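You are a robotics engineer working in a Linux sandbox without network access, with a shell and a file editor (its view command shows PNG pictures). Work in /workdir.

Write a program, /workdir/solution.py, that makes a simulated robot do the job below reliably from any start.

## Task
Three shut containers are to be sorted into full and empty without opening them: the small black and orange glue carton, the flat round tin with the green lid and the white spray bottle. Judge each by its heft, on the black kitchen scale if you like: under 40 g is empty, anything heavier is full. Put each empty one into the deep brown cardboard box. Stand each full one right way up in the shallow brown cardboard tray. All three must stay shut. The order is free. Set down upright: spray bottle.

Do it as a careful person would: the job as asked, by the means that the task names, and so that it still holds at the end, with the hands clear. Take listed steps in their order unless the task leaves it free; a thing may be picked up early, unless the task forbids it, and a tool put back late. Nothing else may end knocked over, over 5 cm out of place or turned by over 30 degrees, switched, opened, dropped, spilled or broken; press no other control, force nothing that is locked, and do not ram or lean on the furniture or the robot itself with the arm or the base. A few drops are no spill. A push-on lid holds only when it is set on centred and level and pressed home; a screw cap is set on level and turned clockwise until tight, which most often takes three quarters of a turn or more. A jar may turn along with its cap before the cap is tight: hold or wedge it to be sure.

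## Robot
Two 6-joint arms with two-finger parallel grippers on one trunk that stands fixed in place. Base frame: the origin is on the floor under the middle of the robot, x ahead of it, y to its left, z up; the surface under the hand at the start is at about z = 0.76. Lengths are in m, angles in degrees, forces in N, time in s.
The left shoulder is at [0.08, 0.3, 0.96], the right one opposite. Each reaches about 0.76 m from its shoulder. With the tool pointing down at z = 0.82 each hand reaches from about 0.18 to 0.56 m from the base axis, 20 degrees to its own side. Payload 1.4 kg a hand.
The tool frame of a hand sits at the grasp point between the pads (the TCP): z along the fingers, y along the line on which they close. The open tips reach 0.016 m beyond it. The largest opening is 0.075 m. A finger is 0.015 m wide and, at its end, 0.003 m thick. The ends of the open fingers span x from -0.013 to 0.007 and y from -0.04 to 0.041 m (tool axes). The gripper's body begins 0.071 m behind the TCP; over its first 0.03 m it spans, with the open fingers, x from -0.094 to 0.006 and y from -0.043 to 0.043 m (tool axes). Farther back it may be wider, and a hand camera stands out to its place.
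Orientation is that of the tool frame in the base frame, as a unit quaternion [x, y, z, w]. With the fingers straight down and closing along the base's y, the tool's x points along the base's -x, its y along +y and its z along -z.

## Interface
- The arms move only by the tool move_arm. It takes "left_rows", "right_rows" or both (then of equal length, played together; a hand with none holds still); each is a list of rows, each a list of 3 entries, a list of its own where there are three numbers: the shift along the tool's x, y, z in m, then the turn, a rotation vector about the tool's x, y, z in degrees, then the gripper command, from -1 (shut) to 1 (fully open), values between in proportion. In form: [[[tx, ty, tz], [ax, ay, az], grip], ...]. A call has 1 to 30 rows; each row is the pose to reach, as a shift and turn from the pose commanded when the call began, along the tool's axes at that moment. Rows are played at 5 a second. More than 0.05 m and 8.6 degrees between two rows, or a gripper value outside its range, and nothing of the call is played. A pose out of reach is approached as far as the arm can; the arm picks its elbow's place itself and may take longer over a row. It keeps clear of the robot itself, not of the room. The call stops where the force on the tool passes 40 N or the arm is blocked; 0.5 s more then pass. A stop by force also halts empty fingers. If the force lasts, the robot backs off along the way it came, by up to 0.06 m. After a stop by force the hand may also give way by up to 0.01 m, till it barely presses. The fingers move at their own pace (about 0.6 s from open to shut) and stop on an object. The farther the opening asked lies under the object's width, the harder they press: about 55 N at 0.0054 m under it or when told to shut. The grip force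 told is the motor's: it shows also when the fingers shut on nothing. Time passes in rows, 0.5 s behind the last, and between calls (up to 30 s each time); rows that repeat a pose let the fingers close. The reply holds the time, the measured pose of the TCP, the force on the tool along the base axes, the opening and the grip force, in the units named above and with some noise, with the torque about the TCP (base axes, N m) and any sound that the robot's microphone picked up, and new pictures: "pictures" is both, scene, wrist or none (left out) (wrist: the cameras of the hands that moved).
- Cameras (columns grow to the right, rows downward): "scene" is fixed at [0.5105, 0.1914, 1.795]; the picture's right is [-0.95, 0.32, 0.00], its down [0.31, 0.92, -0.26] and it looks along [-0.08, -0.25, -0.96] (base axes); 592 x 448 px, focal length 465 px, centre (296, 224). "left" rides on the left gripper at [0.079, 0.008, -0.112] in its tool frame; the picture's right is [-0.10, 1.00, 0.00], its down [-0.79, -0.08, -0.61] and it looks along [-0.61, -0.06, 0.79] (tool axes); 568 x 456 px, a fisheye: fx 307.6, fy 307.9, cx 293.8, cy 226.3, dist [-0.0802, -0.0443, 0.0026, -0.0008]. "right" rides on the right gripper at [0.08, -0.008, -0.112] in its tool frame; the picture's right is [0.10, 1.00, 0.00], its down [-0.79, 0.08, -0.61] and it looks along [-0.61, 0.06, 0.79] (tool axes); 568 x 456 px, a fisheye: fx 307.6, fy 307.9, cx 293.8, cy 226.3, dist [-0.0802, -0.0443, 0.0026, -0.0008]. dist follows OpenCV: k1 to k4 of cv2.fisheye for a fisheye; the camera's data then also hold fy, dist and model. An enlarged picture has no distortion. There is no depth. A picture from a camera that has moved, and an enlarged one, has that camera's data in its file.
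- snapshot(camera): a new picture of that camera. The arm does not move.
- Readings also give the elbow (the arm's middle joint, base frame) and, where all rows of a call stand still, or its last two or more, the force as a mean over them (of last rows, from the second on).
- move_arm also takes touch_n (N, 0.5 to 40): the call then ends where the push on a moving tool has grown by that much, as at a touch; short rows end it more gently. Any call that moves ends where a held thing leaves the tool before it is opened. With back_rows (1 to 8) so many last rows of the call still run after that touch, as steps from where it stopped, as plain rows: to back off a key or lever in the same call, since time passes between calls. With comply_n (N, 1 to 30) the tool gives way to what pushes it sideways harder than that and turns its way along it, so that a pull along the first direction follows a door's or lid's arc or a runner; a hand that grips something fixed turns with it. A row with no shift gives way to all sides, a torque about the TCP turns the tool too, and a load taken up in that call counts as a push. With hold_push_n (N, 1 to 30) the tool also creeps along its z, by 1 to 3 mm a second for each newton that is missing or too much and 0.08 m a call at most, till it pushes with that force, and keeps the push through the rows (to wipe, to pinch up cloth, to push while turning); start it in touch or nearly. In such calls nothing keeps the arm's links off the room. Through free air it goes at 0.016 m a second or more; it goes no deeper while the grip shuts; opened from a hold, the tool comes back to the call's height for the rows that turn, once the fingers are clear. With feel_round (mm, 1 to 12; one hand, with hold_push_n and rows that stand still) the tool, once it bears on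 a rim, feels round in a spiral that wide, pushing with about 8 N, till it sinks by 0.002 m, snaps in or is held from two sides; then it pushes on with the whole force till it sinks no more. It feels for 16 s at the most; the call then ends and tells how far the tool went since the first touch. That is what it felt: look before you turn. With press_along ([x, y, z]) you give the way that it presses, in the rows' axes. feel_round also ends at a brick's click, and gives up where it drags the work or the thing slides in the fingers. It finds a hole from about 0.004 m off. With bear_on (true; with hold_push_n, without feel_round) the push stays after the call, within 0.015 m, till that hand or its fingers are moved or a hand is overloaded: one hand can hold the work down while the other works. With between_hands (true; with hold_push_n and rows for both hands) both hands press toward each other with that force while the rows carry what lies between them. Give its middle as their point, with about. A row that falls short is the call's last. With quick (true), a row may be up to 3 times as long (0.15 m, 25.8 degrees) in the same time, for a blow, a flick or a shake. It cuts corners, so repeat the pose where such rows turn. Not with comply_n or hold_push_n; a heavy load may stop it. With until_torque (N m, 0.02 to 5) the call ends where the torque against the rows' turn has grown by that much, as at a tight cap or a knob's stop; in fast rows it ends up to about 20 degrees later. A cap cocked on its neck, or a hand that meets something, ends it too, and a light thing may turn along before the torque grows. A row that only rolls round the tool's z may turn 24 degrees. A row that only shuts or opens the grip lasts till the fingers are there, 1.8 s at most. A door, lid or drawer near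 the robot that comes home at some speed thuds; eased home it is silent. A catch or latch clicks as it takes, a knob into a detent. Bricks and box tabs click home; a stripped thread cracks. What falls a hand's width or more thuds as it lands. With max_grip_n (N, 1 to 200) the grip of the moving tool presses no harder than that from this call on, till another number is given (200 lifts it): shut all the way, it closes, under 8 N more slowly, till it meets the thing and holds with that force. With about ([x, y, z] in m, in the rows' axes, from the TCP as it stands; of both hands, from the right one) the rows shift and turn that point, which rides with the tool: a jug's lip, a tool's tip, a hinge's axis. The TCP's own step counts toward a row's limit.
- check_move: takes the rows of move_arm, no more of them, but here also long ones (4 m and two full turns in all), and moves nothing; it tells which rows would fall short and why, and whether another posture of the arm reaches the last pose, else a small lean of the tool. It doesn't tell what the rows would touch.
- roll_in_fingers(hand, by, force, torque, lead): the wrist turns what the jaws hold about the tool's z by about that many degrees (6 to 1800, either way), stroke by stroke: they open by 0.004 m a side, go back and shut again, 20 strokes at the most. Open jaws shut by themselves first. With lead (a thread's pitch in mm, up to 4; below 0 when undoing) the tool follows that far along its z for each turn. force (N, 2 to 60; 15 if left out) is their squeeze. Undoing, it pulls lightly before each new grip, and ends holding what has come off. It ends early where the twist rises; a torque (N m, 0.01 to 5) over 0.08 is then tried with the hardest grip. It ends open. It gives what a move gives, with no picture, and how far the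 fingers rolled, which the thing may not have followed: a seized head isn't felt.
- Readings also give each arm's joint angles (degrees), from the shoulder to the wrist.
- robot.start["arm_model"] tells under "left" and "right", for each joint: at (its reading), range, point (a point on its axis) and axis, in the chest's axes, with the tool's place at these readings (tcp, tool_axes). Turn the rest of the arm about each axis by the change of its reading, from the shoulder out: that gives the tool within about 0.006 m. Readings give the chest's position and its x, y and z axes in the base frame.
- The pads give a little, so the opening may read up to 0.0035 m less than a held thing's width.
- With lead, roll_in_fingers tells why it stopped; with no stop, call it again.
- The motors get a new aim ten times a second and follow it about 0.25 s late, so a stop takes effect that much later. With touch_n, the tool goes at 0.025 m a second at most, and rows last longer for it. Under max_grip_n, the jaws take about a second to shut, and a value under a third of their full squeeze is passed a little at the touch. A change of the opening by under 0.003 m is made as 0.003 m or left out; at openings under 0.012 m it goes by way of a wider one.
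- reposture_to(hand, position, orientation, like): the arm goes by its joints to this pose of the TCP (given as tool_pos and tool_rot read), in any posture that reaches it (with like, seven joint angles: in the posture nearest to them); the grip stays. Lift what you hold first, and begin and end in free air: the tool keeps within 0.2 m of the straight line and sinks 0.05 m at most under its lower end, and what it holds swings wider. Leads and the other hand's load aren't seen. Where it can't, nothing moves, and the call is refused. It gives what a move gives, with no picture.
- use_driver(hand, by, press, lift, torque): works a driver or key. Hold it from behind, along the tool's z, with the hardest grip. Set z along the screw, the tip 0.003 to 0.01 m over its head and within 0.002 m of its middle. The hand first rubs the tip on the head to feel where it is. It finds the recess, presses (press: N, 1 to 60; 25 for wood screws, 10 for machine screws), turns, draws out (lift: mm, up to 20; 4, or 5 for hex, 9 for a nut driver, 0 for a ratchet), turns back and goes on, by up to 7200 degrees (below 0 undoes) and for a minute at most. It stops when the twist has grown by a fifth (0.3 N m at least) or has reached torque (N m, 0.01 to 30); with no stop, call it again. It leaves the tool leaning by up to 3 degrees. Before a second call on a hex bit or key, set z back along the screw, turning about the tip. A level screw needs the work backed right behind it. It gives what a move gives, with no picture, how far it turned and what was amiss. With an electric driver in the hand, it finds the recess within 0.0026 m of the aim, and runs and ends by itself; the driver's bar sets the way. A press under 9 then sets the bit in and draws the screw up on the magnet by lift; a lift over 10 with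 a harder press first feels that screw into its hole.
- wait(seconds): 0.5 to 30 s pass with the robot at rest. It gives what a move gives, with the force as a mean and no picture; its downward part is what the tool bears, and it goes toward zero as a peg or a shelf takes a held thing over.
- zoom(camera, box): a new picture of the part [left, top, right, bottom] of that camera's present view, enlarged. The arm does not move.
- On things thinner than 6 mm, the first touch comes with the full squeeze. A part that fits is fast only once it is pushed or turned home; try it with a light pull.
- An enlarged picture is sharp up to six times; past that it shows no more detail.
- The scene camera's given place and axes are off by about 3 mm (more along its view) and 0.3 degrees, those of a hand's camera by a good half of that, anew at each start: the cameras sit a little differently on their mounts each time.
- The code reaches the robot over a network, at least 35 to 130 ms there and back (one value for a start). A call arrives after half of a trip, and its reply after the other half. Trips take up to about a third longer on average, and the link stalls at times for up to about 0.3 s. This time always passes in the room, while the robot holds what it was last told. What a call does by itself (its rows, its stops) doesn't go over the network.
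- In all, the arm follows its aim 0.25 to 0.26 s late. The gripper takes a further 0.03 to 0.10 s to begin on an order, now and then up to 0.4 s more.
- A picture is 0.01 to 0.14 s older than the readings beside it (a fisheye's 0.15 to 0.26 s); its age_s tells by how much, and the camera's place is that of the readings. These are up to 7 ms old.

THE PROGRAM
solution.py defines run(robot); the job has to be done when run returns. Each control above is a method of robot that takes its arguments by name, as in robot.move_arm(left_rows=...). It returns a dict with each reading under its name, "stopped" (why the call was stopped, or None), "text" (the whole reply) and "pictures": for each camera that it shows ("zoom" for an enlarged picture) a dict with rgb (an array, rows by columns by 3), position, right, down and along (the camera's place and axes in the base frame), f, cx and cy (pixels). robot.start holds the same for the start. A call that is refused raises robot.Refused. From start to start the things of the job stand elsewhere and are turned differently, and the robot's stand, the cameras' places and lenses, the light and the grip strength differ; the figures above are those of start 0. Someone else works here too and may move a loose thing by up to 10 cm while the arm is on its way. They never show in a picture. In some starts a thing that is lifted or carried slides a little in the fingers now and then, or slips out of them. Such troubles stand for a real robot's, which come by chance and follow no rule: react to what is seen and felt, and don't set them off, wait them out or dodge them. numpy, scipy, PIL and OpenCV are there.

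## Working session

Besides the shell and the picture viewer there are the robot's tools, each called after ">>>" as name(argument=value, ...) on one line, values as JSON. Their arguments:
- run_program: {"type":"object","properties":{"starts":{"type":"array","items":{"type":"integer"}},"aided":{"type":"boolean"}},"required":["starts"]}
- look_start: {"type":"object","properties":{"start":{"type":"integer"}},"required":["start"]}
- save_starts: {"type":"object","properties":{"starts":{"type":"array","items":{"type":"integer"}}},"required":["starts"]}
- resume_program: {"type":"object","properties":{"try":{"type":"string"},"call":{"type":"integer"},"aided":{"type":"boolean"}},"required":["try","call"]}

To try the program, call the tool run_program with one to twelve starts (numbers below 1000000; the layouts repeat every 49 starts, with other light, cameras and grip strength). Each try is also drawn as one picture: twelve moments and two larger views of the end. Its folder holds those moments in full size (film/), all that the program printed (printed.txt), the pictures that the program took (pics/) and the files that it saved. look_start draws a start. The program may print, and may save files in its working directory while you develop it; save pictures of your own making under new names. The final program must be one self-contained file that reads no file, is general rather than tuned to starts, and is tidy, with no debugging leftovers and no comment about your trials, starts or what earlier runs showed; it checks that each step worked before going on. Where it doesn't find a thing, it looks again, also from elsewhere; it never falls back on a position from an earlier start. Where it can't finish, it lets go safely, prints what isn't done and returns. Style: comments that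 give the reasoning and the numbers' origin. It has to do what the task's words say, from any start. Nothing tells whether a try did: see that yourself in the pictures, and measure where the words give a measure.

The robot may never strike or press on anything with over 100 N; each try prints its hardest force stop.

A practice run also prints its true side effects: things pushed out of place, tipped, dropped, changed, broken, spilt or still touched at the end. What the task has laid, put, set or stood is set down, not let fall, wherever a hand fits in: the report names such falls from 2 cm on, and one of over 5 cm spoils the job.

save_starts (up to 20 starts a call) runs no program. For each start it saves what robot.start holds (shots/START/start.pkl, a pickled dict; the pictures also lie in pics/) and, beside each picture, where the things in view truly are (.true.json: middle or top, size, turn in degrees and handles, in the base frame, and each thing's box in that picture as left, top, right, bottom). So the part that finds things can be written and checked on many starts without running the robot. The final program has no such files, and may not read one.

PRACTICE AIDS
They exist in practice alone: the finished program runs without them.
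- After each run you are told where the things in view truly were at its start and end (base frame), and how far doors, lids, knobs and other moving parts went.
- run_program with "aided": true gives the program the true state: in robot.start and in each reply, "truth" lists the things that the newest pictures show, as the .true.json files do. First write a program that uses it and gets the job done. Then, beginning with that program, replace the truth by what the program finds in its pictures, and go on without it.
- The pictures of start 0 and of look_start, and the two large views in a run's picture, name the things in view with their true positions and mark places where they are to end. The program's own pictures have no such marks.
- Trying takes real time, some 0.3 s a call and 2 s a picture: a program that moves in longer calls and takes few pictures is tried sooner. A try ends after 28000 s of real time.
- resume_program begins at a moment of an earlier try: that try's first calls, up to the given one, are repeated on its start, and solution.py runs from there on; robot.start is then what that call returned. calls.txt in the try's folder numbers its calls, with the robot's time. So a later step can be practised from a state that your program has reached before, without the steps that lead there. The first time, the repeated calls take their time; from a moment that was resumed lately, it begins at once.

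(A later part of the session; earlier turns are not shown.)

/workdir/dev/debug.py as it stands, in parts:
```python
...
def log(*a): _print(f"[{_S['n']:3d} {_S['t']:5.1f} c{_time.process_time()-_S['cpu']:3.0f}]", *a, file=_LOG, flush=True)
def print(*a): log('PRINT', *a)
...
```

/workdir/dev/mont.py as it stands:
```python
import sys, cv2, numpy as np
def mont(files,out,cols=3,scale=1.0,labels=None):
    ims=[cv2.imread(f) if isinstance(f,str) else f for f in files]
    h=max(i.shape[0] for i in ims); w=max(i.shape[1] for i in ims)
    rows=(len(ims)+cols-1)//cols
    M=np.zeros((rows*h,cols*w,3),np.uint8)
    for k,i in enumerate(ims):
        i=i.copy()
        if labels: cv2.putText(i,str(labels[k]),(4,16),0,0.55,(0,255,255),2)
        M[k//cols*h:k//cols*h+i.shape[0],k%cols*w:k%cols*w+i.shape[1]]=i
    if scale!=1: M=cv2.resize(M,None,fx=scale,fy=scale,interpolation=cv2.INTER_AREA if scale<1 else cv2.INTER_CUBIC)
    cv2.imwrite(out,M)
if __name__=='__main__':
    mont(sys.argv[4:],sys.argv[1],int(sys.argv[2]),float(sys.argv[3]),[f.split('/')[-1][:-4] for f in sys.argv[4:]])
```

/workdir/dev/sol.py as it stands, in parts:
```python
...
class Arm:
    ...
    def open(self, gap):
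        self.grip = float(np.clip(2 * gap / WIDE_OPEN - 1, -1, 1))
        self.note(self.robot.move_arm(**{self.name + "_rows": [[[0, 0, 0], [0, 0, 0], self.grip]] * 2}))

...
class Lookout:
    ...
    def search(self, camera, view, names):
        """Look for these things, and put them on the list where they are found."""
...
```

View /workdir/runs/029_start13/film.png

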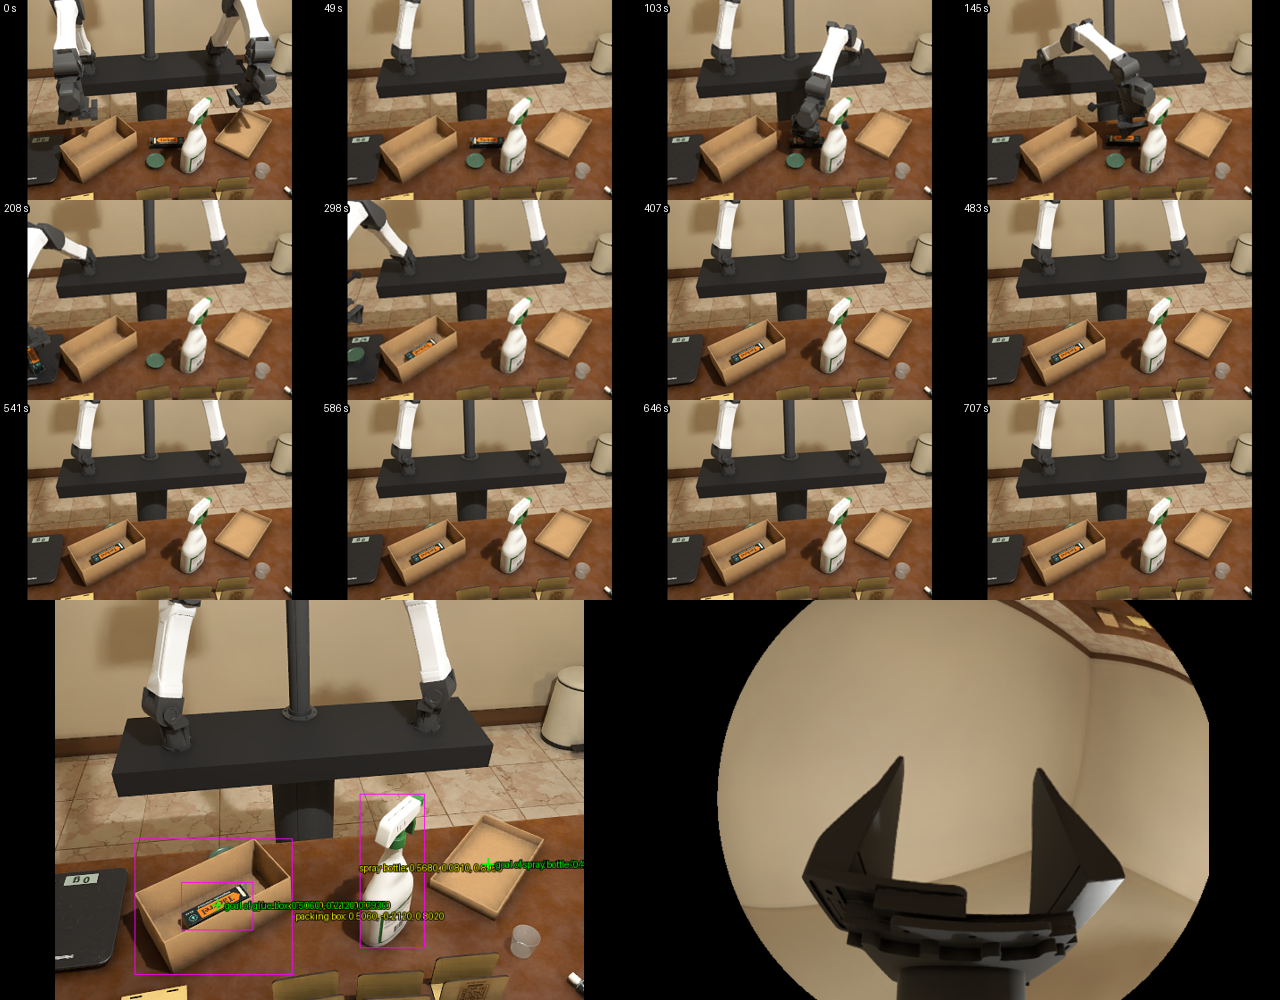

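```bash
cd /workdir; cat src/10_shapes.py
```

```text
# ---------------------------------------------------------------------------------------------
# Shapes. Their sizes were measured on enlarged pictures of the things.
# ---------------------------------------------------------------------------------------------

# How the colour changes on crossing an edge inwards, as (brightness, red over green, green over
# blue). Such steps survive changes of light far better than the colours themselves.
ANY_STEP = np.zeros(3)
GREENER = unit([0, -1, -0.2])
BLACKER = unit([-0.5, -1, -0.4])
WHITER = unit([1, -0.5, -0.4])
BRIGHTER = unit([1, 0, 0])
MORE_ORANGE = unit([1, 1, 1])
# Bounds on the same three numbers, wide enough for shade, glare and the cameras' colour casts.
BROWN = ([0, 0.15, 0.3], [9, 1, 1.1])
ORANGE = ([4, 0.22, 0.15], [9, 9, 9])
NOT_RED = ([0, -9, -9], [9, 0.12, 9])
WHITE = ([4.9, -0.25, -0.25], [9, 0.25, 0.3])
GREY = ([0, -0.3, -0.3], [5.1, 0.3, 0.35])


def oblong(x0, x1, y0, y1, z):
    return np.array([[x0, y0, z], [x1, y0, z], [x1, y1, z], [x0, y1, z]], float)


def block(x0, x1, y0, y1, z0, z1):
    return np.vstack([oblong(x0, x1, y0, y1, z0), oblong(x0, x1, y0, y1, z1)])


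def ring(half_x, half_y, z, corner=None, count=24):
    """A level ellipse or, given a corner radius, a rounded oblong; counter-clockwise."""
    angle = (np.arange(count) + 0.5) * 2 * np.pi / count
    way = np.c_[np.cos(angle), np.sin(angle)]
    half = np.array([half_x, half_y])
    flat = way * half if corner is None else np.sign(way) * (half - corner) + way * corner
    return np.c_[flat, np.full(count, z)]


def round_part(*radii_and_heights, count=24):
    return np.vstack([ring(r, r, z, count=count) for r, z in radii_and_heights])


def inside_by(hull, points):
    """How far points lie inside a convex outline on the table."""
    return -np.max([a * points[..., 0] + b * points[..., 1] + c for a, b, c in hull], axis=0)


def along_segments(starts, ends, inward, step, spacing):
    """Edge samples as rows of: point, stretch of edge it stands for, way inwards, colour step."""
    counts = np.maximum(1, np.round(norm(ends - starts, axis=1) / spacing)).astype(int)
    which = np.repeat(np.arange(len(starts)), counts)
    place = np.arange(counts.sum()) - np.repeat(np.cumsum(counts) - counts, counts) + 0.5
    stretch = ((ends - starts) / counts[:, None])[which]
    return np.stack([starts[which] + stretch * place[:, None], stretch, inward[which],
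                     np.tile(step, (len(which), 1))], axis=1)


def outline(corners, step=ANY_STEP, spacing=0.005):
    """Edge samples of a level, counter-clockwise polygon."""
    corners = np.asarray(corners, float)
    ends = np.roll(corners, -1, axis=0)
    return along_segments(corners, ends, unit(np.cross(UP, ends - corners)), step, spacing)


class Part:
    """A convex piece of a thing. With a colour step, its silhouette is looked for in pictures."""

    def __init__(self, corners, step=None):
        hull = ConvexHull(corners)
        self.corners, self.step, self.facets = corners, step, hull.equations
        self.planes = np.unique(hull.equations.round(6), axis=0)
        self.seams = np.array([(i, j, *np.delete(hull.simplices[i], k))
                               for i, row in enumerate(hull.neighbors)
                               for k, j in enumerate(row) if i < j])

    def silhouette(self, eye):
        faces_eye = self.facets @ np.append(eye, 1) > 0
        seams = self.seams[faces_eye[self.seams[:, 0]] != faces_eye[self.seams[:, 1]]]
        starts, ends = self.corners[seams[:, 2]], self.corners[seams[:, 3]]
        inward = unit(self.corners.mean(axis=0) - (starts + ends) / 2)
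        return along_segments(starts, ends, inward, self.step, 0.005)

    def distance(self, points):
        """Signed distance; near corners it errs on the safe, small side."""
        return (self.planes[:, :3] @ points.T + self.planes[:, 3:]).max(axis=0)

    def hides(self, points, eye):
        """Whether more than 2 mm of this part lie between each point and the eye."""
        height = points @ self.planes[:, :3].T + self.planes[:, 3] + 0.0004
        slope = unit(eye - points) @ self.planes[:, :3].T + 1e-12
        enter = np.where(slope < 0, -height / slope, 0).max(axis=1).clip(0)
        leave = np.where(slope > 0, -height / slope, np.inf).min(axis=1)
        return np.minimum(leave, norm(eye - points, axis=1)) > enter + 0.002


class Shape:
    """What a thing looks like. The first part of a fixture is what things stand on.

    marks: painted or creased edges. plan: the level outlines by which it is first spotted.
    tints: oblongs on it, each with the least and the most that its colour can be.
    """

    def __init__(self, parts, marks=(), plan=(), period=0, tints=()):
        self.parts, self.marks, self.plan, self.tints = parts, list(marks), plan, tints
        self.period = rad(period)             # the turn after which it looks the same again
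        self.corners = np.vstack([part.corners for part in parts])
        self.height = self.corners[:, 2].max()
        self.radius = norm(self.corners[:, :2], axis=1).max()
        seams = np.vstack([part.corners[part.seams[:, 2:]] for part in parts])
        skin = np.vstack([self.corners, along_segments(*seams.swapaxes(0, 1), seams[:, 0], ANY_STEP, 0.015)[:, 0]])
        self.skin = skin[np.unique(np.round(skin / 0.018), axis=0, return_index=True)[1]]


def open_box(a, b, height):
    """A cardboard box with half sides a and b, 3 mm walls and a floor 4 mm over the table."""
    walls = [(-a, a, -b, 0.003 - b), (-a, a, b - 0.003, b),
             (-a, 0.003 - a, -b, b), (a - 0.003, a, -b, b)]
    parts = [Part(block(-a, a, -b, b, 0, FLOOR))] + [Part(block(*wall, 0, height)) for wall in walls]
    rim, floor, foot = (outline(oblong(inset - a, a - inset, inset - b, b - inset, z), spacing=0.01)
                        for inset, z in ((0.0015, height), (0.003, FLOOR), (0, 0)))
    return Shape(parts, [rim, floor, foot], rim, 180, [(oblong(-0.09, 0.09, -0.04, 0.04, height), BROWN)])


def carton_shape():
    label = outline([(-0.047, 0.0034, 0.026), (-0.039, -0.008, 0.026), (0.033, -0.008, 0.026),
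                     (0.033, 0.0147, 0.026), (-0.039, 0.0147, 0.026)], MORE_ORANGE)
    bar = outline(oblong(-0.055, -0.0485, -0.014, 0.014, 0.026), BRIGHTER)
    body = Part(block(-0.059, 0.059, -0.017, 0.017, 0, 0.026), BLACKER)
    tabs = [Part(np.array([(x, side * (y + thick), z) for x, y in ((-0.059, 0.016), (-0.073, 0.019))
                           for thick in (0, 0.001) for z in (0.001, 0.025)])) for side in (1, -1)]
    top = outline(oblong(-0.059, 0.059, -0.017, 0.017, 0.026), BLACKER, 0.008)
    tints = [(oblong(-0.035, 0.03, -0.006, 0.013, 0.026), ORANGE), (oblong(0.037, 0.057, -0.014, 0.014, 0.026), NOT_RED)]
    return Shape([body] + tabs, [label, bar], np.vstack([top, label, bar]), 360, tints)


def tin_shape():
    lid = Part(round_part((0.0325, 0.009), (0.0325, 0.016), (0.0305, 0.019), count=32), GREENER)
    body = Part(round_part((0.029, 0), (0.029, 0.009), count=12))
    return Shape([lid, body], [], outline(ring(0.032, 0.032, 0.016, count=32), GREENER), 0,
                 [(oblong(-0.02, 0.02, -0.02, 0.02, 0.019), NOT_RED)])


def bottle_shape():
    """The neck's axis is the origin, and the nozzle points along -x.

    Its parts reach into each other, so that no edge is expected where they join.
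    """
    def bevelled(*profile):
        nudges = 0.0025 * np.vstack([np.eye(3), -np.eye(3)])
        return np.vstack([[x, y, z] + nudges for x, z in profile for y in (-0.0096, 0.0096)])

    body = [(ring(a, b, z) + ring(a, b, z, corner=b)) / 2         # fuller than an ellipse
            for a, b, z in ((0.053, 0.029, 0.003), (0.053, 0.029, 0.105), (0.0385, 0.0275, 0.135))]
    trigger = [oblong(x - 0.0031, x + 0.0031, -0.006, 0.006, z)
               for x, z in ((-0.0363, 0.25), (-0.0433, 0.222), (-0.0405, 0.2033))]
    parts = [Part(np.vstack([*body, round_part((0.0134, 0.1843)), 0.2 * UP]), ANY_STEP),
             Part(round_part((0.0134, 0.17), (0.0134, 0.22), count=16), ANY_STEP),            # neck
             Part(round_part((0.0162, 0.2105), (0.0162, 0.2282), count=16), GREENER),         # collar
             Part(round_part((0.0107, 0.22), (0.0107, 0.2415), count=12), GREENER),           # stem
             Part(bevelled((-0.0419, 0.2521), (-0.0419, 0.2675), (0.0194, 0.2675), (0.0287, 0.2618),
                           (0.034, 0.244), (-0.01, 0.244)), ANY_STEP),                        # head
             Part(bevelled((0.017, 0.244), (0.034, 0.244), (0.0373, 0.2329), (0.034, 0.2303)), ANY_STEP),
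             Part(block(-0.0576, -0.0445, -0.0071, 0.0071, 0.2542, 0.2686), GREENER),         # nozzle
             Part(np.vstack(trigger))]
    plan = [outline(oblong(-0.044, 0.036, -0.012, 0.012, 0.267), WHITER, 0.008),
            outline(oblong(-0.058, -0.044, -0.0075, 0.0075, 0.267), GREENER, 0.003)]
    tints = [(oblong(-0.036, 0.024, -0.006, 0.006, 0.27), WHITE), (oblong(-0.054, -0.048, -0.004, 0.004, 0.267), NOT_RED)]
    return Shape(parts, [], np.vstack(plan), 360, tints)


def scale_shape():
    """The display is on the -x side, and the tare button beside it."""
    slab = Part(np.vstack([ring(0.11, 0.085, z, corner=0.02) for z in (0.003, 0.018)]), BLACKER)
    button = Part(block(-0.096, -0.076, -0.065, -0.045, 0.018, 0.022))
    display = outline(oblong(DISPLAY_X - 0.012, DISPLAY_X + 0.012, -0.03, 0.03, 0.018), BRIGHTER)
    top = outline(ring(0.11, 0.085, 0.018, corner=0.02, count=8), BLACKER, 0.012)
    return Shape([slab, button], [display], np.vstack([top, display]), 360,
                 [(oblong(-0.06, 0.09, -0.07, 0.07, 0.018), GREY)])


FLOOR = 0.004
DISPLAY_X = -0.086
SHAPES = {"box": open_box(0.1175, 0.0625, 0.085), "tray": open_box(0.122, 0.067, 0.025),
          "scale": scale_shape(), "bottle": bottle_shape(), "carton": carton_shape(),
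          "tin": tin_shape()}


class Thing:
    """A shape at a place: the middle of its underside, and its turn about the vertical."""

    def __init__(self, name, place, yaw, shape=None):
        self.name, self.shape = name, shape or SHAPES[name]
        self.place, self.yaw = np.array(place, float), float(yaw)
        self.axes = turn(2, self.yaw)

    def moved(self, shift=0.0, spin=0.0):
        return Thing(self.name, self.place + shift, self.yaw + spin, self.shape)

    def local(self, points):
        return (points - self.place) @ self.axes

    def world(self, points):
        return np.asarray(points) @ self.axes.T + self.place

    def distance(self, points, bare=False):
        """Signed distances to the thing (`bare`: without its floor); beyond 8 cm a lower bound."""
        x, y, z = np.moveaxis(points - self.place, -1, 0)
        result = np.maximum(np.sqrt(x * x + y * y) - self.shape.radius, z - self.shape.height)
        near = result < 0.08
        if near.any():
            local = self.local(points[near])
            result[near] = np.min([part.distance(local) for part in self.shape.parts[bare:]], axis=0)
        return result

    def overlaps(self, other):
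        """Whether the two would stand on the same ground, by more than a measuring error."""
        ground = ConvexHull(self.world(self.shape.corners)[:, :2]).equations
        return inside_by(ground, np.vstack([other.world(other.shape.skin), other.place])).max() > 0.008

    def hides(self, points, eye):
        points, eye = self.local(points), self.local(eye)
        return np.any([part.hides(points, eye) for part in self.shape.parts], axis=0)

    def edges(self, eye):
        """The edge samples (see along_segments) to be expected from that eye, in the base frame."""
        rows = np.vstack(self.shape.marks + [part.silhouette(self.local(eye))
                                             for part in self.shape.parts if part.step is not None])
        rows[:, :3] = rows[:, :3] @ self.axes.T
        rows[:, 0] += self.place
        return rows
```

```bash
cd /workdir; cat src/20_vision.py
```

```text
# ---------------------------------------------------------------------------------------------
# Seeing
# ---------------------------------------------------------------------------------------------

def step_strength(change, step):
    """How well a change of colour fits the expected step: its size, less where it runs against."""
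    size = norm(change, axis=-1)
    return np.where(np.any(step, axis=-1), (size + (change * step).sum(axis=-1)) / 2, size)


def sample(image, pixels):
    """Bilinear samples at an array of (column, row); a pixel's middle is at +0.5."""
    if not pixels.size:
        return np.zeros(pixels.shape[:-1] + image.shape[2:])
    grid = (pixels.reshape(len(pixels), -1, 2) - 0.5).astype(np.float32)
    values = cv2.remap(image, grid[..., 0], grid[..., 1], cv2.INTER_LINEAR)
    return values.reshape(pixels.shape[:-1] + image.shape[2:])


class View:
    """A picture with its camera. `usable` is 0 where the robot or the lens's rim is in the way."""

    def __init__(self, picture):
        self.rgb = picture["rgb"]
        self.eye = np.array(picture["position"], float)
        self.axes = rotation(rotation_vector(
            np.array([picture["right"], picture["down"], picture["along"]]).T))
        self.focal = np.array([picture["f"], picture.get("fy", picture["f"])])
        self.centre = np.array([picture["cx"], picture["cy"]])
        self.fisheye = picture.get("dist")
        # Logarithms turn a shadow into a plain offset of the brightness; the 8 tames dark grain.
        log = np.log(cv2.GaussianBlur(self.rgb.astype(np.float32), (0, 0), 0.7) + 8)
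        self.colour = np.dstack([log.mean(axis=-1), 2 * (log[..., 0] - log[..., 1]),
                                 1.5 * (log[..., 1] - log[..., 2])])
        self.usable = np.zeros(self.rgb.shape[:2], np.float32)
        self.usable[3:-3, 3:-3] = 1
        if self.fisheye is not None:
            rows, columns = np.indices(self.usable.shape)
            off_axis = np.hypot(columns - self.centre[0], rows - self.centre[1])
            self.usable[off_axis > 0.88 * self.focal[0]] = 0

    def project(self, points):
        seen = (np.asarray(points) - self.eye) @ self.axes
        if self.fisheye is None:
            return self.centre + self.focal * seen[..., :2] / np.maximum(seen[..., 2:], 1e-3)
        aside = norm(seen[..., :2], axis=-1, keepdims=True) + 1e-12
        angle = np.minimum(np.arctan2(aside, seen[..., 2:]), 1.25)  # the lens model folds back later
        bent = angle * np.polyval([*self.fisheye[::-1], 1], angle ** 2)
        return self.centre + self.focal * seen[..., :2] * bent / aside

    def shift(self, change, pivot):
        """Move the camera: a rotation vector about the pivot, then a shift."""
        spin = rotation(change[:3])
        self.eye, self.axes = pivot + spin @ (self.eye - pivot) + change[3:], spin @ self.axes

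    def block_out(self, corners):
        """Mark what a convex body covers as unusable (its chords are sampled, as they bend)."""
        chords = corners[:, None, None] + (corners[None, :, None] - corners[:, None, None]) \
            * np.linspace(0, 1, 5)[:, None]
        hull = cv2.convexHull(self.project(chords.reshape(-1, 3)).astype(np.int32))
        cv2.fillConvexPoly(self.usable, hull, 0)

    def shows(self, points, things=()):
        shown = sample(self.usable, self.project(points)) > 0.5
        for thing in things:
            shown &= ~thing.hides(points, self.eye)
        return shown

    def normals(self, edges):
        """Pixels, inward normals and lengths in the picture of these edge samples."""
        pixels = self.project(edges[:, 0])
        along = self.project(edges[:, 0] + edges[:, 1]) - pixels
        normal = unit(along[:, ::-1] * [-1, 1])
        inward = self.project(edges[:, 0] + 0.001 * edges[:, 2]) - pixels
        normal[(normal * inward).sum(axis=1) < 0] *= -1
        return pixels, normal, norm(along, axis=1)

    def nearest_edges(self, pixels, normal, steps, reach):
        """Offset along each normal of the best edge within reach, and its clearness (0 to 1)."""
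        offsets = np.arange(-reach - 1, reach + 1.01, 0.5)
        line = pixels[:, None] + normal[:, None] * offsets[:, None]
        sideways = normal[:, None, ::-1] * [-1, 1]
        profile = sum(sample(self.colour, line + k * sideways) for k in (-1.5, 0, 1.5)) / 3
        strength = step_strength((profile[:, 4:] - profile[:, :-4]) / 2, steps[:, None])
        offsets = offsets[2:-2]
        # The root keeps a strong edge nearby from drawing the match off a fair one right here.
        peak = strength >= np.maximum(np.roll(strength, 1, axis=1), np.roll(strength, -1, axis=1))
        peak[:, [0, -1]] = False
        best = (peak * np.sqrt(strength.clip(0)) * np.exp(-(offsets / reach) ** 2)).argmax(axis=1)
        found = np.take_along_axis(strength * peak, best[:, None], axis=1)[:, 0]
        return offsets[best], np.clip((found - GRAIN) / (CLEAR_EDGE - GRAIN), 0, 1)


GRAIN, CLEAR_EDGE = 0.015, 0.06    # change of log colour per pixel: the table's grain, a real edge
CELL = 0.0025                      # cell of the search grid: about one pixel of the scene camera


def edge_map(slopes, direction, step):
    """Where a picture has an edge whose inside lies in that direction (0 to 1, a cell's leeway)."""
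    cos, sin = np.cos(direction), np.sin(direction)
    across = step_strength(cos * slopes[0] + sin * slopes[1], step)
    along = norm(cos * slopes[1] - sin * slopes[0], axis=-1)
    return cv2.dilate(np.clip((across - along) / CLEAR_EDGE, 0, 1).astype(np.float32), np.ones((2, 2)))


def candidates(view, name, shape, level, area, count):
    """The best places for a shape standing at that level within (x0, x1, y0, y1).

    Redrawn as if seen from straight above at the height of the shape's plan, the picture shows
    that plan in its true size wherever it is, so only place and turn have to be tried.
    """
    pad = int(shape.radius / CELL) + 2
    xs, ys = (np.arange(low - pad * CELL, high + pad * CELL, CELL) for low, high in (area[:2], area[2:]))
    grid = np.stack(np.meshgrid(xs, ys, level + shape.plan[0, 0, 2], indexing="ij"), axis=-1)[:, :, 0]
    pixels = view.project(grid)
    pitch = norm(pixels[len(xs) // 2, 1:] - pixels[len(xs) // 2, :-1], axis=-1).mean()
    flat = sample(cv2.GaussianBlur(view.colour, (0, 0), max(0.1, 0.4 * pitch)), pixels)
    usable = cv2.erode(sample(view.usable, pixels), np.ones((3, 3))) > 0.9
    slopes, maps = np.gradient(flat, axis=(0, 1)), {}
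    yaws = np.arange(0, shape.period + 1e-9, 2 * CELL / shape.radius)
    best = np.zeros((len(xs) - 2 * pad, len(ys) - 2 * pad), np.float32)
    best_yaw = best.copy()
    for yaw in yaws:
        score = np.zeros_like(best)
        for point, _, inward, step in shape.plan:
            sector = round((np.arctan2(inward[1], inward[0]) + yaw) * 8 / np.pi) % 16
            if (sector, *step) not in maps:
                # What is out of sight counts as a faint edge: neither for nor against the place.
                maps[(sector, *step)] = np.where(usable, edge_map(slopes, sector * np.pi / 8, step),
                                                 np.float32(0.25))
            i, j = np.round((turn(2, yaw) @ point)[:2] / CELL).astype(int) + pad
            score += maps[(sector, *step)][i:i + score.shape[0], j:j + score.shape[1]]
        best_yaw[score > best] = yaw
        best = np.maximum(best, score)
    found = []
    for _ in range(count):
        i, j = np.unravel_index(best.argmax(), best.shape)
        place = (xs[i + pad] - CELL / 2, ys[j + pad] - CELL / 2, level)  # dilation adds half a cell
        found.append((best[i, j] / len(shape.plan), Thing(name, place, best_yaw[i, j], shape)))
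        best[max(0, i - 5):i + 6, max(0, j - 5):j + 6] = 0
    return found


def visible_edges(view, thing, others):
    """The thing's edges that this view should show, and what share of them all that is."""
    edges = thing.edges(view.eye)
    edges = edges[~thing.hides(edges[:, 0], view.eye)]
    shown = view.shows(edges[:, 0], [other for other in others if other.name != thing.name])
    length = norm(edges[:, 1], axis=1)
    return edges[shown], length[shown].sum() / (length.sum() + 1e-9)


def fit(view, things, leeways, others, reaches, camera=None):
    """Move things, and the camera if it has a prior, until their edges lie on the picture's.

    leeways: for each thing, how far off its place may be. reaches: the search width in pixels of
    each round. camera: (pivot, covariance, change made so far) of the camera's pose.
    Returns the fitted things, the camera's whole change and the covariance of that.
    """
    pivot, covariance, change = camera or (view.eye, np.eye(6) * 1e-12, np.zeros(6))
    state = np.r_[change, np.zeros(3 * len(things))]
    prior = np.diag(np.r_[np.zeros(6), np.outer(leeways, [1, 1, 6]).ravel() ** -2.0])
    prior[:6, :6] = np.linalg.inv(covariance)
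    fitted, information = list(things), prior
    for reach in reaches:
        rows, offsets, weights = [], [], []
        for k, thing in enumerate(fitted):
            edges = visible_edges(view, thing, others)[0]
            if len(edges) < 4:
                continue
            pixels, normal, length = view.normals(edges)
            offset, clear = view.nearest_edges(pixels, normal, edges[:, 3], reach)
            pull = np.stack([((view.project(edges[:, 0] + nudge) - pixels) * normal).sum(axis=1) / 1e-5
                             for nudge in np.eye(3) * 1e-5], axis=1)
            row = np.zeros((len(edges), len(state)))
            row[:, :3], row[:, 3:6] = np.cross(pull, edges[:, 0] - pivot), -pull
            row[:, 6 + 3 * k:9 + 3 * k] = np.c_[pull[:, :2], np.cross(edges[:, 0] - thing.place, pull)[:, 2]]
            rows.append(row)
            offsets.append(offset)
            weights.append(clear * length / 10)       # ten pixels of edge count as one measurement
        if not rows:
            break
        rows, offsets, weights = np.vstack(rows), np.concatenate(offsets), np.concatenate(weights)
        step = np.zeros(len(state))
        for _ in range(4):                            # edges that fit badly lose their say
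            trust = weights / (1 + ((offsets - rows @ step) / (0.3 + reach / 4)) ** 2)
            information = rows.T @ (rows * trust[:, None]) + prior
            step = np.linalg.solve(information, rows.T @ (trust * offsets) - prior @ state)
        state += step
        view.shift(step[:6], pivot)
        pivot = pivot + step[3:6]
        fitted = [thing.moved(np.append(delta[:2], 0), delta[2] * (thing.shape.period > 0))
                  for thing, delta in zip(things, state[6:].reshape(-1, 3))]
    return fitted, state[:6], np.linalg.inv(information)[:6, :6]


def support(view, thing, others):
    """The share of the thing's visible edges that the picture bears out, and the share visible."""
    edges, share = visible_edges(view, thing, others)
    if len(edges) < 4:
        return 0.0, 0.0
    pixels, normal, length = view.normals(edges)
    # The shapes are good to about 1.5 mm, which is several pixels from close by.
    leeway = max(1.0, 0.0015 * view.focal[0] / norm(edges[:, 0] - view.eye, axis=1).mean())
    offset, clear = view.nearest_edges(pixels, normal, edges[:, 3], 2 * leeway)
    return np.average(clear * (abs(offset) <= leeway), weights=length + 1e-9), share


def tint(view, thing, corners, others):
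    """The colour of an oblong on the thing, or None if most of it is out of sight."""
    shares = np.array(list(itertools.product(np.linspace(0, 1, 7), repeat=2)))
    points = thing.world(corners[0] + shares @ (corners[[1, 3]] - corners[0]))
    shown = view.shows(points, [other for other in others if other.name != thing.name])
    return np.median(sample(view.colour, view.project(points[shown])), axis=0) if shown.mean() > 0.5 else None


def tints_fit(view, thing, others):
    """False if a patch of the thing is in view and has the wrong colour."""
    return all((colour := tint(view, thing, corners, others)) is None or np.all((colour > least) & (colour < most))
               for corners, (least, most) in thing.shape.tints)
```

```bash
cd /workdir; for d in runs/02[3-9]_*; do [ -f $d/log.txt ] && { n=$(grep -c "slipped out" $d/log.txt); m=$(grep -c "left the tool" $d/log.txt); echo -n "$(basename $d):$n/$m "; }; done; echo; cat dev/sum.py; cat dev/ed.py; cat dev/build.sh; ls dev
```

```text
026_start0:0/0 026_start2:0/0 026_start3:0/0 026_start4:0/0 026_start5:0/0 026_start8:0/0 028_start0:0/0 028_start10:0/0 028_start11:0/0 028_start14:0/0 028_start16:0/0 028_start25:0/0 028_start26:0/2 028_start29:0/0 028_start38:0/0 028_start4:0/0 028_start47:1/1 028_start9:0/0 029_start0:0/0 029_start1:0/0 029_start12:0/0 029_start13:1/2 029_start15:0/0 029_start17:0/0 029_start18:1/1 029_start19:0/0 029_start20:0/0 029_start21:1/4 029_start6:1/1 029_start7:0/0 
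import sys,glob,re,os
for d in sorted(glob.glob('/workdir/runs/*_start*')):
    if int(os.path.basename(d)[:3])>=int(sys.argv[1]) and int(os.path.basename(d)[:3])<=int(sys.argv[2] if len(sys.argv)>2 else 999) and os.path.exists(d+'/log.txt'):
        L=open(d+'/log.txt').read().split('\n'); out=[]
        for l in L:
            m=re.search(r'\] (TAKE (\w)\w+ (\w)\w+ \[.*? (\S+) *\] gap (\S+) cost (\S+) care (\S+) \S+ skew (\S+)|DELIVER (\w\w)|PRINT (Trying.*|Not done.*)|LOSE (\w+)|LOOKAROUND (.*)|SOUND (.*)|Traceback)',l)
            if not m: continue
            if m[2]: out.append(f"{m[3]}{m[2].upper()}{float(m[4]):.0f}"+(f"/sk{m[8]}" if m[3]=='b' else '')+('!' if m[7]!='1' else ''))
            elif m[9]: out.append('>'+m[9]+('!' if 'care 1' not in l else ''))
            else: out.append('<<'+l[1:4].strip()+' '+m[1][:70].replace('PRINT Trying again: ','')+'>>')
        print(os.path.basename(d),' '.join(out).replace(' >','>'),L[-2][:17])
def sub(f,a,b,n=1):
    f='/workdir/src/'+f if '/' not in f else f
    s=open(f).read(); assert s.count(a)>=1,(f,a); open(f,'w').write(s.replace(a,b) if n==0 else s.replace(a,b,n))
def between(f,a,b,new):
    f='/workdir/src/'+f if '/' not in f else f
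    s=open(f).read(); i=s.index(a); j=s.index(b,i) if b else len(s); open(f,'w').write(s[:i]+new+s[j:])
H,S,V,D,A,P,L,J='00_head.py 10_shapes.py 20_vision.py 25_display.py 30_arm.py 40_plan.py 45_lookout.py 50_job.py'.split()
cd /workdir; cat src/[0-9]*.py > dev/sol.py
if [ "$1" = dbg ]; then cat dev/sol.py dev/debug.py > solution.py; fi
if [ "$1" = final ]; then cp dev/sol.py solution.py; fi
python3 -m py_compile dev/sol.py
__pycache__
b1.py
b2.py
b3.py
b4.py
build.sh
cam.py
cover.py
data.py
debug.py
e1.py
e2.py
e3.py
ed.py
edge.py
kin.py
m.png
m2.png
mont.py
p1.py
p2.py
p3.py
p4.py
p5.py
p6.py
p7.py
reg.pkl
sol.py
sum.py
t1.py
t10.py
t11.py
t2.py
t3.py
t4.py
t5.py
t6.py
t7.py
t8.py
t9.py
v1.py
v2.py
v3.py
v4.py
v5.py
v6.py
x1.py
x2.py
x3.py
x4.py
x5.py
x6.py
x7.py
x_base.py
```

```bash
cd /workdir; for d in runs/02[3-9]_*; do [ -f $d/log.txt ] && grep -q "slipped out" $d/log.txt && { echo "== $d"; grep -B7 -A9 "slipped out" $d/log.txt | grep -v "sightings\|survey" | cut -c1-150 | grep -i "creep\|STOPPED\|DELIVER\|slipped\|tin\[\|bottle\[\|carton\[\|shut" ; }; done | head -90
```

```text
== runs/028_start47
[183 344.2 c 30]       creep [610.9  75.6   0.7] miss [-0.4 -2.1 -7.3] [ 0.4 -0.4  1.9] load 4.0 heft 5.7 gap 23.9
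[184 345.0 c 30]       creep [612.8  75.1  -0.2] miss [ 1.4 -2.7 -8.2] [0.2 0.8 0. ] load 5.0 heft 5.4 gap 23.9
[185 345.8 c 30]       creep [610.2  76.7  -0.6] miss [-1.1 -1.  -8.6] [0.1 0.7 0.6] load 6.0 heft 6.8 gap 23.9
[186 346.6 c 30]       creep [616.5  80.3  24.4] miss [ 4.3  2.2 16.4] [-0.2 -0.7 -2.9] load 7.0 heft 4.3 gap 24.8
[186 346.6 c 30] DELIVER table [ 429.7   -0.5 1006.4   60.    75. ] height 56 care 1 bottle
[187 347.5 c 30] STOPPED stopped (right hand): the held thing left the tool; the commanded pose is now the measured one
[188 348.3 c 30] PRINT Trying again: the bottle has slipped out.
[194 362.0 c 30]       bottle[611.1  78.  760. ]@-107 err[-3.   1.9  0. ]@-0
[197 370.2 c 31] look right bottle dpose [-0.   0.1  1.3 -0.1  0.2] dthing [2.2 2.8] tray:0.89/0.64 bottle:0.84/0.56 tin:0.97/0.62 bottle[613.3  80.9 
[200 374.3 c 31] look right bottle dpose [ 0.1  0.1 -0.9  0.  -0.1] dthing [ 0.1 -1.2] tray:0.92/0.57 bottle:0.87/0.55 tin:0.88/0.56 bottle[613.4  79.
== runs/029_start13
[166 321.6 c 41]    shut gap 65.7 [ 473.2 -468.2  796.7  -22.    24.8]
[167 323.6 c 42] DELIVER table [454.   -5.1 778.7  40.   24.8] height 112 care 1 bottle
[168 327.4 c 42] STOPPED stopped in row 13 (right hand): the held thing left the tool; the commanded pose is now the measured one
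[169 328.2 c 42] PRINT Trying again: the right arm was stopped in row 13 (right hand): the held thing left the tool; the commanded pose is now the mea
[169 328.2 c 42] DELIVER table [454.   -5.1 778.7  40.   24.8] height 112 care 1 bottle
[171 333.8 c 42] PRINT Trying again: the tin has slipped out.
== runs/029_start18
[158 298.4 c 32] look left tin dpose [-1.3 -0.9  0.2 -0.1 -0. ] dthing [-0.6  0.1] box:0.48/0.53 tray:0.54/0.20 bottle:0.58/0.31 tin:1.00/1.00 tin[427
[161 304.7 c 32]    shut gap 65.5 [420.5   4.4 778.7 -39.2  24.9]
[162 306.6 c 32] DELIVER tray [487.7 196.8 782.7 -13.6  24.9] height 52 care 1 bottle
[163 309.2 c 32] STOPPED stopped in row 4 (left hand): the held thing left the tool; the commanded pose is now the measured one
[164 309.9 c 32] PRINT Trying again: the tin has slipped out.
[171 323.2 c 32]       tin[421.7   2.1 760. ]@0 err[-6.3 -0.9  0. ]@0
[177 337.9 c 34] look left tin dpose [ 0.2  0.3  0.7 -0.1  0.1] dthing [ 0.  -0.2] box:0.67/0.48 tray:0.53/0.25 bottle:0.49/0.22 tin:0.97/1.00 tin[421
== runs/029_start21
[126 241.6 c 26]    shut gap 65.1 [ 545.9 -100.8  778.8   -7.6   17.9]
[127 243.6 c 26] DELIVER scale [ 477.4 -517.3  796.8  -38.2   17.9] height 94 care 1 bottle
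[128 245.7 c 26] STOPPED stopped in row 7 (right hand): the held thing left the tool; the commanded pose is now the measured one
[129 246.6 c 26] PRINT Trying again: the right arm was stopped in row 7 (right hand): the held thing left the tool; the commanded pose is now the meas
[129 246.6 c 26] DELIVER scale [ 477.4 -517.3  796.8  -38.2   17.9] height 94 care 1 bottle
[131 253.1 c 26] PRINT Trying again: the tin has slipped out.
[136 262.3 c 26]       tin[ 552.1 -102.2  760. ]@0 err[ 1.1 -0.2  0. ]@0
[139 271.1 c 26] look right tin dpose [ 1.  -0.6 -0.4  0.1 -0.1] dthing [-1.9  0.3] box:0.93/0.11 bottle:0.73/0.59 tin:1.00/1.00 tin[ 550.3 -102.   76
[142 275.6 c 27] look right tin dpose [ 0.5 -0.4  0.4  0.  -0. ] dthing [ 0.5 -0.1] box:1.00/0.14 bottle:0.79/0.47 tin:1.00/1.00 tin[ 550.8 -102.1  76
== runs/029_start6
[169 311.9 c 40]       creep [583.1  70.9   4.4] miss [-0.5  0.8 -3.7] [ 0.1  0.3 -0. ] load 7.0 heft 7.1 gap 23.9
[170 312.7 c 40]       creep [584.1  68.9   8.7] miss [ 0.4 -1.1  0.7] [ 0.2 -0.4  0.3] load 8.0 heft 8.1 gap 23.9
[170 312.7 c 40] DELIVER tray [ 392.9  311.7 1013.3   36.4   60.1] height 52 care 1 bottle
[171 313.6 c 40]       creep [586.6  68.6  21.4] miss [ 2.4 -0.3  1.1] [ 0.2 -0.  -0.8] load 8.1 heft 7.5 gap 23.9
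[172 314.4 c 40]       creep [585.2  68.3  32.1] miss [ 1.  -0.6 -0.1] [ 0.   0.3 -0.8] load 8.1 heft 7.3 gap 23.9
[173 315.5 c 40] STOPPED stopped (left hand): the held thing left the tool; the commanded pose is now the measured one
[174 316.3 c 40] PRINT Trying again: the bottle has slipped out.
```

```bash
cd /workdir; grep -v creep runs/029_start0/log.txt | tail -n 22 | cut -c1-200; ls runs/029_start0/o2[5-9]*
```

```text
[255 435.0 c 41]    go left [419.3 -28.4 809.9 -42.2  38. ] miss [ 1.6 -1.8  1.3 -0.2  0.5] load 0.0 heft -0.5 gap 74.9
[256 437.2 c 41]    go left [419.3 -28.4 779.9 -42.2  38. ] miss [-1.1  0.9  0.1  0.1 -0. ] load 0.0 heft -0.1 gap 74.9
[257 439.2 c 41]    shut gap 65.5 [418.2 -27.5 779.8 -42.2  38. ]
[258 441.2 c 41]    go left [418.2 -27.5 791.8 -42.2  38. ] miss [-2.3  1.8 -4.2 -0.1 -0.8] load 0.0 heft 0.7 gap 65.5
[258 441.2 c 41] DELIVER tray [573.9 114.5 783.8  43.8  38. ] height 52 care 1 bottle
[260 448.1 c 41] survey box:0.82/1.00 tray:0.84/0.62 scale:0.88/0.86 bottle:0.64/1.00 carton:0.71/1.00 tin:0.00/0.00
[260 448.1 c 41]       tin[577.1 120.8 814.3]@106 err[ 6.1 10.8 -1.7]@0
[261 448.1 c 42] look left tray dpose [-2.7  1.6  3.1  0.4 -0. ] dthing [-6.4 -0.5] tray:0.70/0.62 bottle:0.74/0.30 tin:0.35/0.78 tray[572.8 180.4 760. ]@92 err[-14.2   0.4   0. ]@2
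[261 448.1 c 42] SETDOWN [567.9 113.9 783.8  44.2  38. ] at [567.7 115.9 837.1  44.   37.4]
[263 452.2 c 42]    go left [567.9 113.9 837.1  44.2  38. ] miss [ 2.3  0.5 -0.3 -0.2  0.2] load 0.0 heft 0.1 gap 65.5
[264 455.0 c 42]    go left [567.9 113.9 795.8  44.2  38. ] miss [-1.8 -0.6 -2.7  0.1 -0.2] load 0.0 heft 0.3 gap 65.5
[265 457.0 c 42]    go left [567.9 113.9 778.8  44.2  38. ] miss [-1.4  1.8  6.7 -0.1 -0.1] load 0.0 heft 0.2 gap 65.5
[265 457.0 c 42] LOWERED 1.7
[268 461.9 c 42]    go left [566.5 115.1 846.2  44.   38. ] miss [-1.7  1.6 -4.3  0.1 -0.4] load 0.0 heft 0.6 gap 74.9
[269 461.9 c 42] look left tin dpose [-0.3 -2.1 -0.9  0.2 -0.1] dthing [-3.4  1.6] tray:0.55/0.73 bottle:0.58/0.32 tin:0.64/1.00 tin[569.9 123.3 764. ]@107 err[-0.1 13.3  0. ]@0
[273 472.9 c 42] LOSE tin
[274 472.9 c 42]    sightings scene tin [(2.0, [566.0, 113.0])]
[274 472.9 c 43] survey box:0.83/1.00 tray:0.70/0.95 scale:0.88/0.86 bottle:0.62/1.00 carton:0.71/1.00 tin:1.00/1.00
[274 472.9 c 43]       tray[572.8 180.4 760. ]@92 err[-14.2   0.4   0. ]@2
[274 472.9 c 43]       tin[565.6 112.7 764. ]@0 err[-4.4  2.7  0. ]@0
[274 472.9 c 43] PRINT All three are sorted.
[274 472.9 c 43] END
runs/029_start0/o251_left.jpg
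runs/029_start0/o254_left.jpg
runs/029_start0/o260_scene.jpg
runs/029_start0/o261_left.jpg
runs/029_start0/o269_left.jpg
runs/029_start0/o274_scene.jpg
```

```bash
cd /workdir; python3 dev/mont.py /tmp/m.png 2 0.8 runs/029_start0/o261_left.jpg runs/029_start0/o269_left.jpg runs/029_start0/o274_scene.jpg runs/029_start0/o254_left.jpg; grep -v creep runs/029_start0/log.txt | grep "tray\[" | cut -c1-220; python3 dev/sum.py 29 | head -1
```

```text
[ 20  15.8 c  6]       tray[579.2 180.9 760. ]@91 err[-7.8  0.9  0. ]@0
[261 448.1 c 42] look left tray dpose [-2.7  1.6  3.1  0.4 -0. ] dthing [-6.4 -0.5] tray:0.70/0.62 bottle:0.74/0.30 tin:0.35/0.78 tray[572.8 180.4 760. ]@92 err[-14.2   0.4   0. ]@2
[274 472.9 c 43]       tray[572.8 180.4 760. ]@92 err[-14.2   0.4   0. ]@2
029_start0 cR-10>sc cR30>bo bL75/sk-180>tr tR25!>ta tR25>sc tR25>ta tL38>tr <<273 LOSE tin>> [274 472.9 c 43] 
```

View /tmp/m.png

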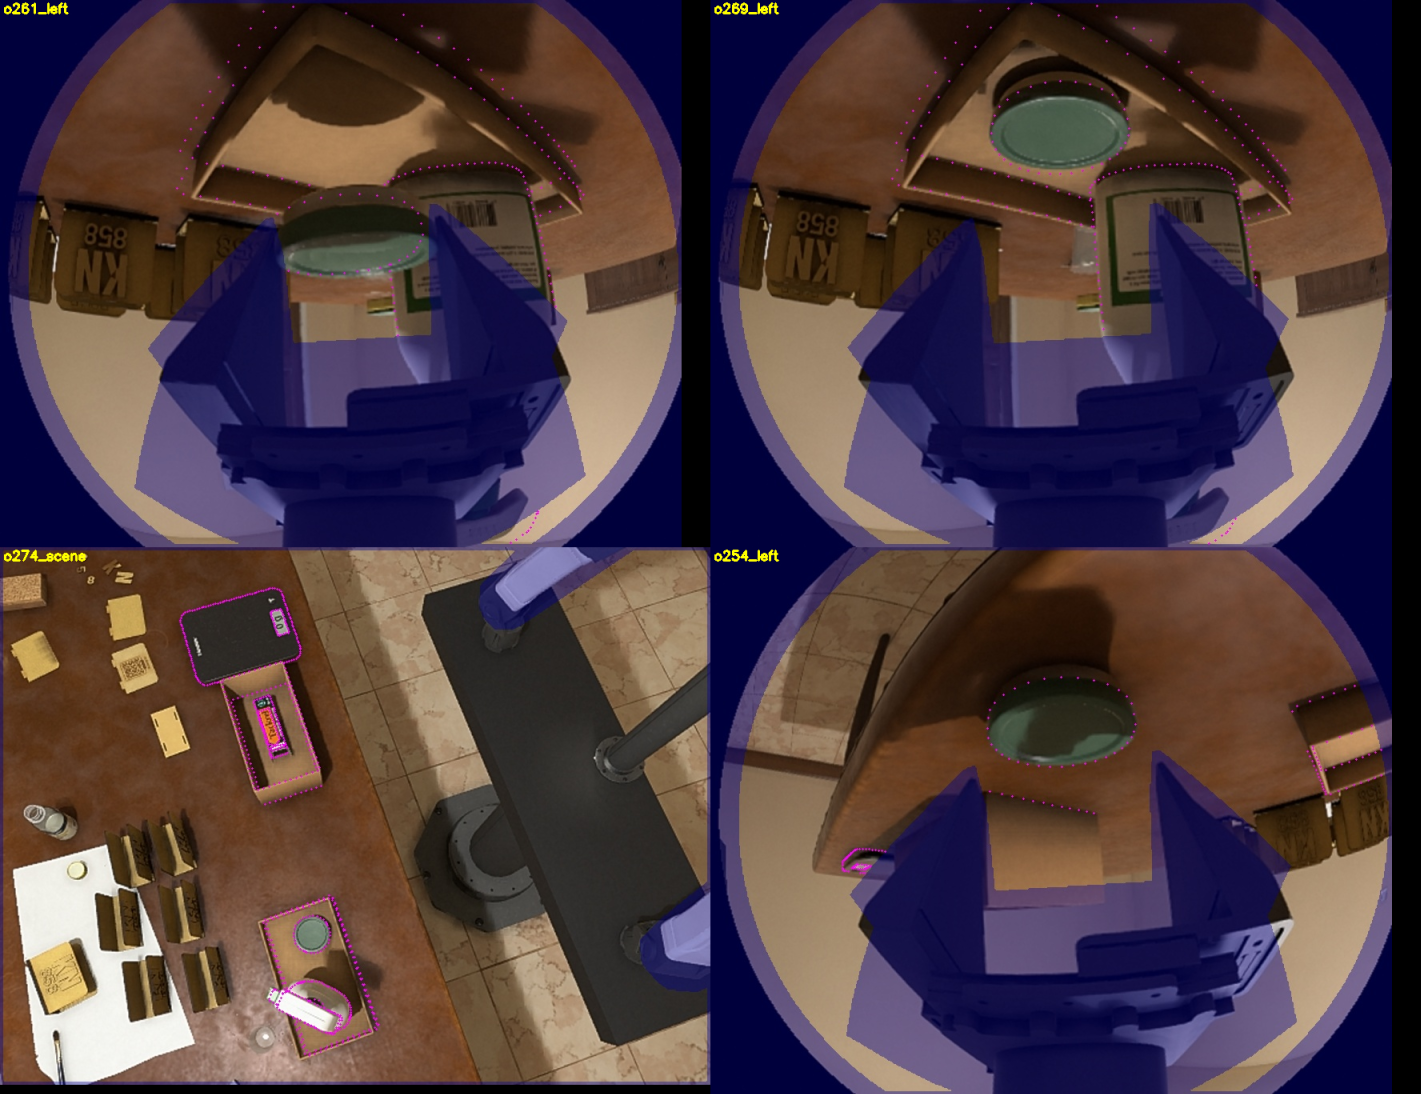

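```bash
cd /workdir; cat > dev/rel.py <<'E'
import sys,glob,re,os,numpy as np
rows=[]
for d in sorted(glob.glob('/workdir/runs/*_start*')):
    if not(int(sys.argv[1])<=int(os.path.basename(d)[:3])<=int(sys.argv[2])) or not os.path.exists(d+'/log.txt'): continue
    err={}; goal=None; pend=False
    for l in open(d+'/log.txt'):
        m=re.search(r'DELIVER (\w+)',l)
        if m: goal=m[1]
        if 'LOWERED' in l: pend=True
        m=re.search(r'(\w+)\[([^\]]*)\]@\S+ err\[([^\]]*)\]@(\S+)',l)
        if m:
            e=np.array(m[3].split(),float)[:2]; 
            if pend and 'look' in l and m[1] in('tin','carton','bottle'):
                dth=np.array(re.search(r'dthing \[([^\]]*)\]',l)[1].split(),float)
                if goal!='table' and goal in err: rows.append((os.path.basename(d),l[1:4],m[1],goal,(e-dth-err[goal]).round(1)))
                pend=False
            err[m[1]]=e
for n,g in sorted({(r[2],r[3]) for r in rows}):
    R=[r for r in rows if r[2:4]==(n,g)]; v=np.array([np.hypot(*r[4]) for r in R])
    print(n,g,len(R),'median %.1f'%np.median(v),' '.join('%s:%s=%.0f'%(R[k][0].replace('start',''),R[k][1],v[k]) for k in np.argsort(-v)[:6]))
E
python3 dev/rel.py 28 29
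```

```text
bottle tray 22 median 6.6 028_4:260=19 028_26:273=18 028_16:184=16 029_21:257=16 028_10:261=13 029_7:169=12
carton box 24 median 3.1 028_14:114=26 029_7: 93=9 029_15: 93=7 028_0: 90=5 028_4: 94=5 028_9:218=5
carton scale 24 median 2.6 029_0: 61=6 028_0: 60=5 028_47: 58=5 028_4: 61=5 029_12: 60=5 028_38: 60=5
tin scale 23 median 2.2 028_9: 72=7 028_29:130=6 028_4:154=6 028_11:205=5 028_14:145=4 028_10:113=4
tin tray 22 median 2.7 029_0:269=21 028_38:264=11 029_20:171=7 028_4:183=6 028_25:223=5 029_12:151=5
```

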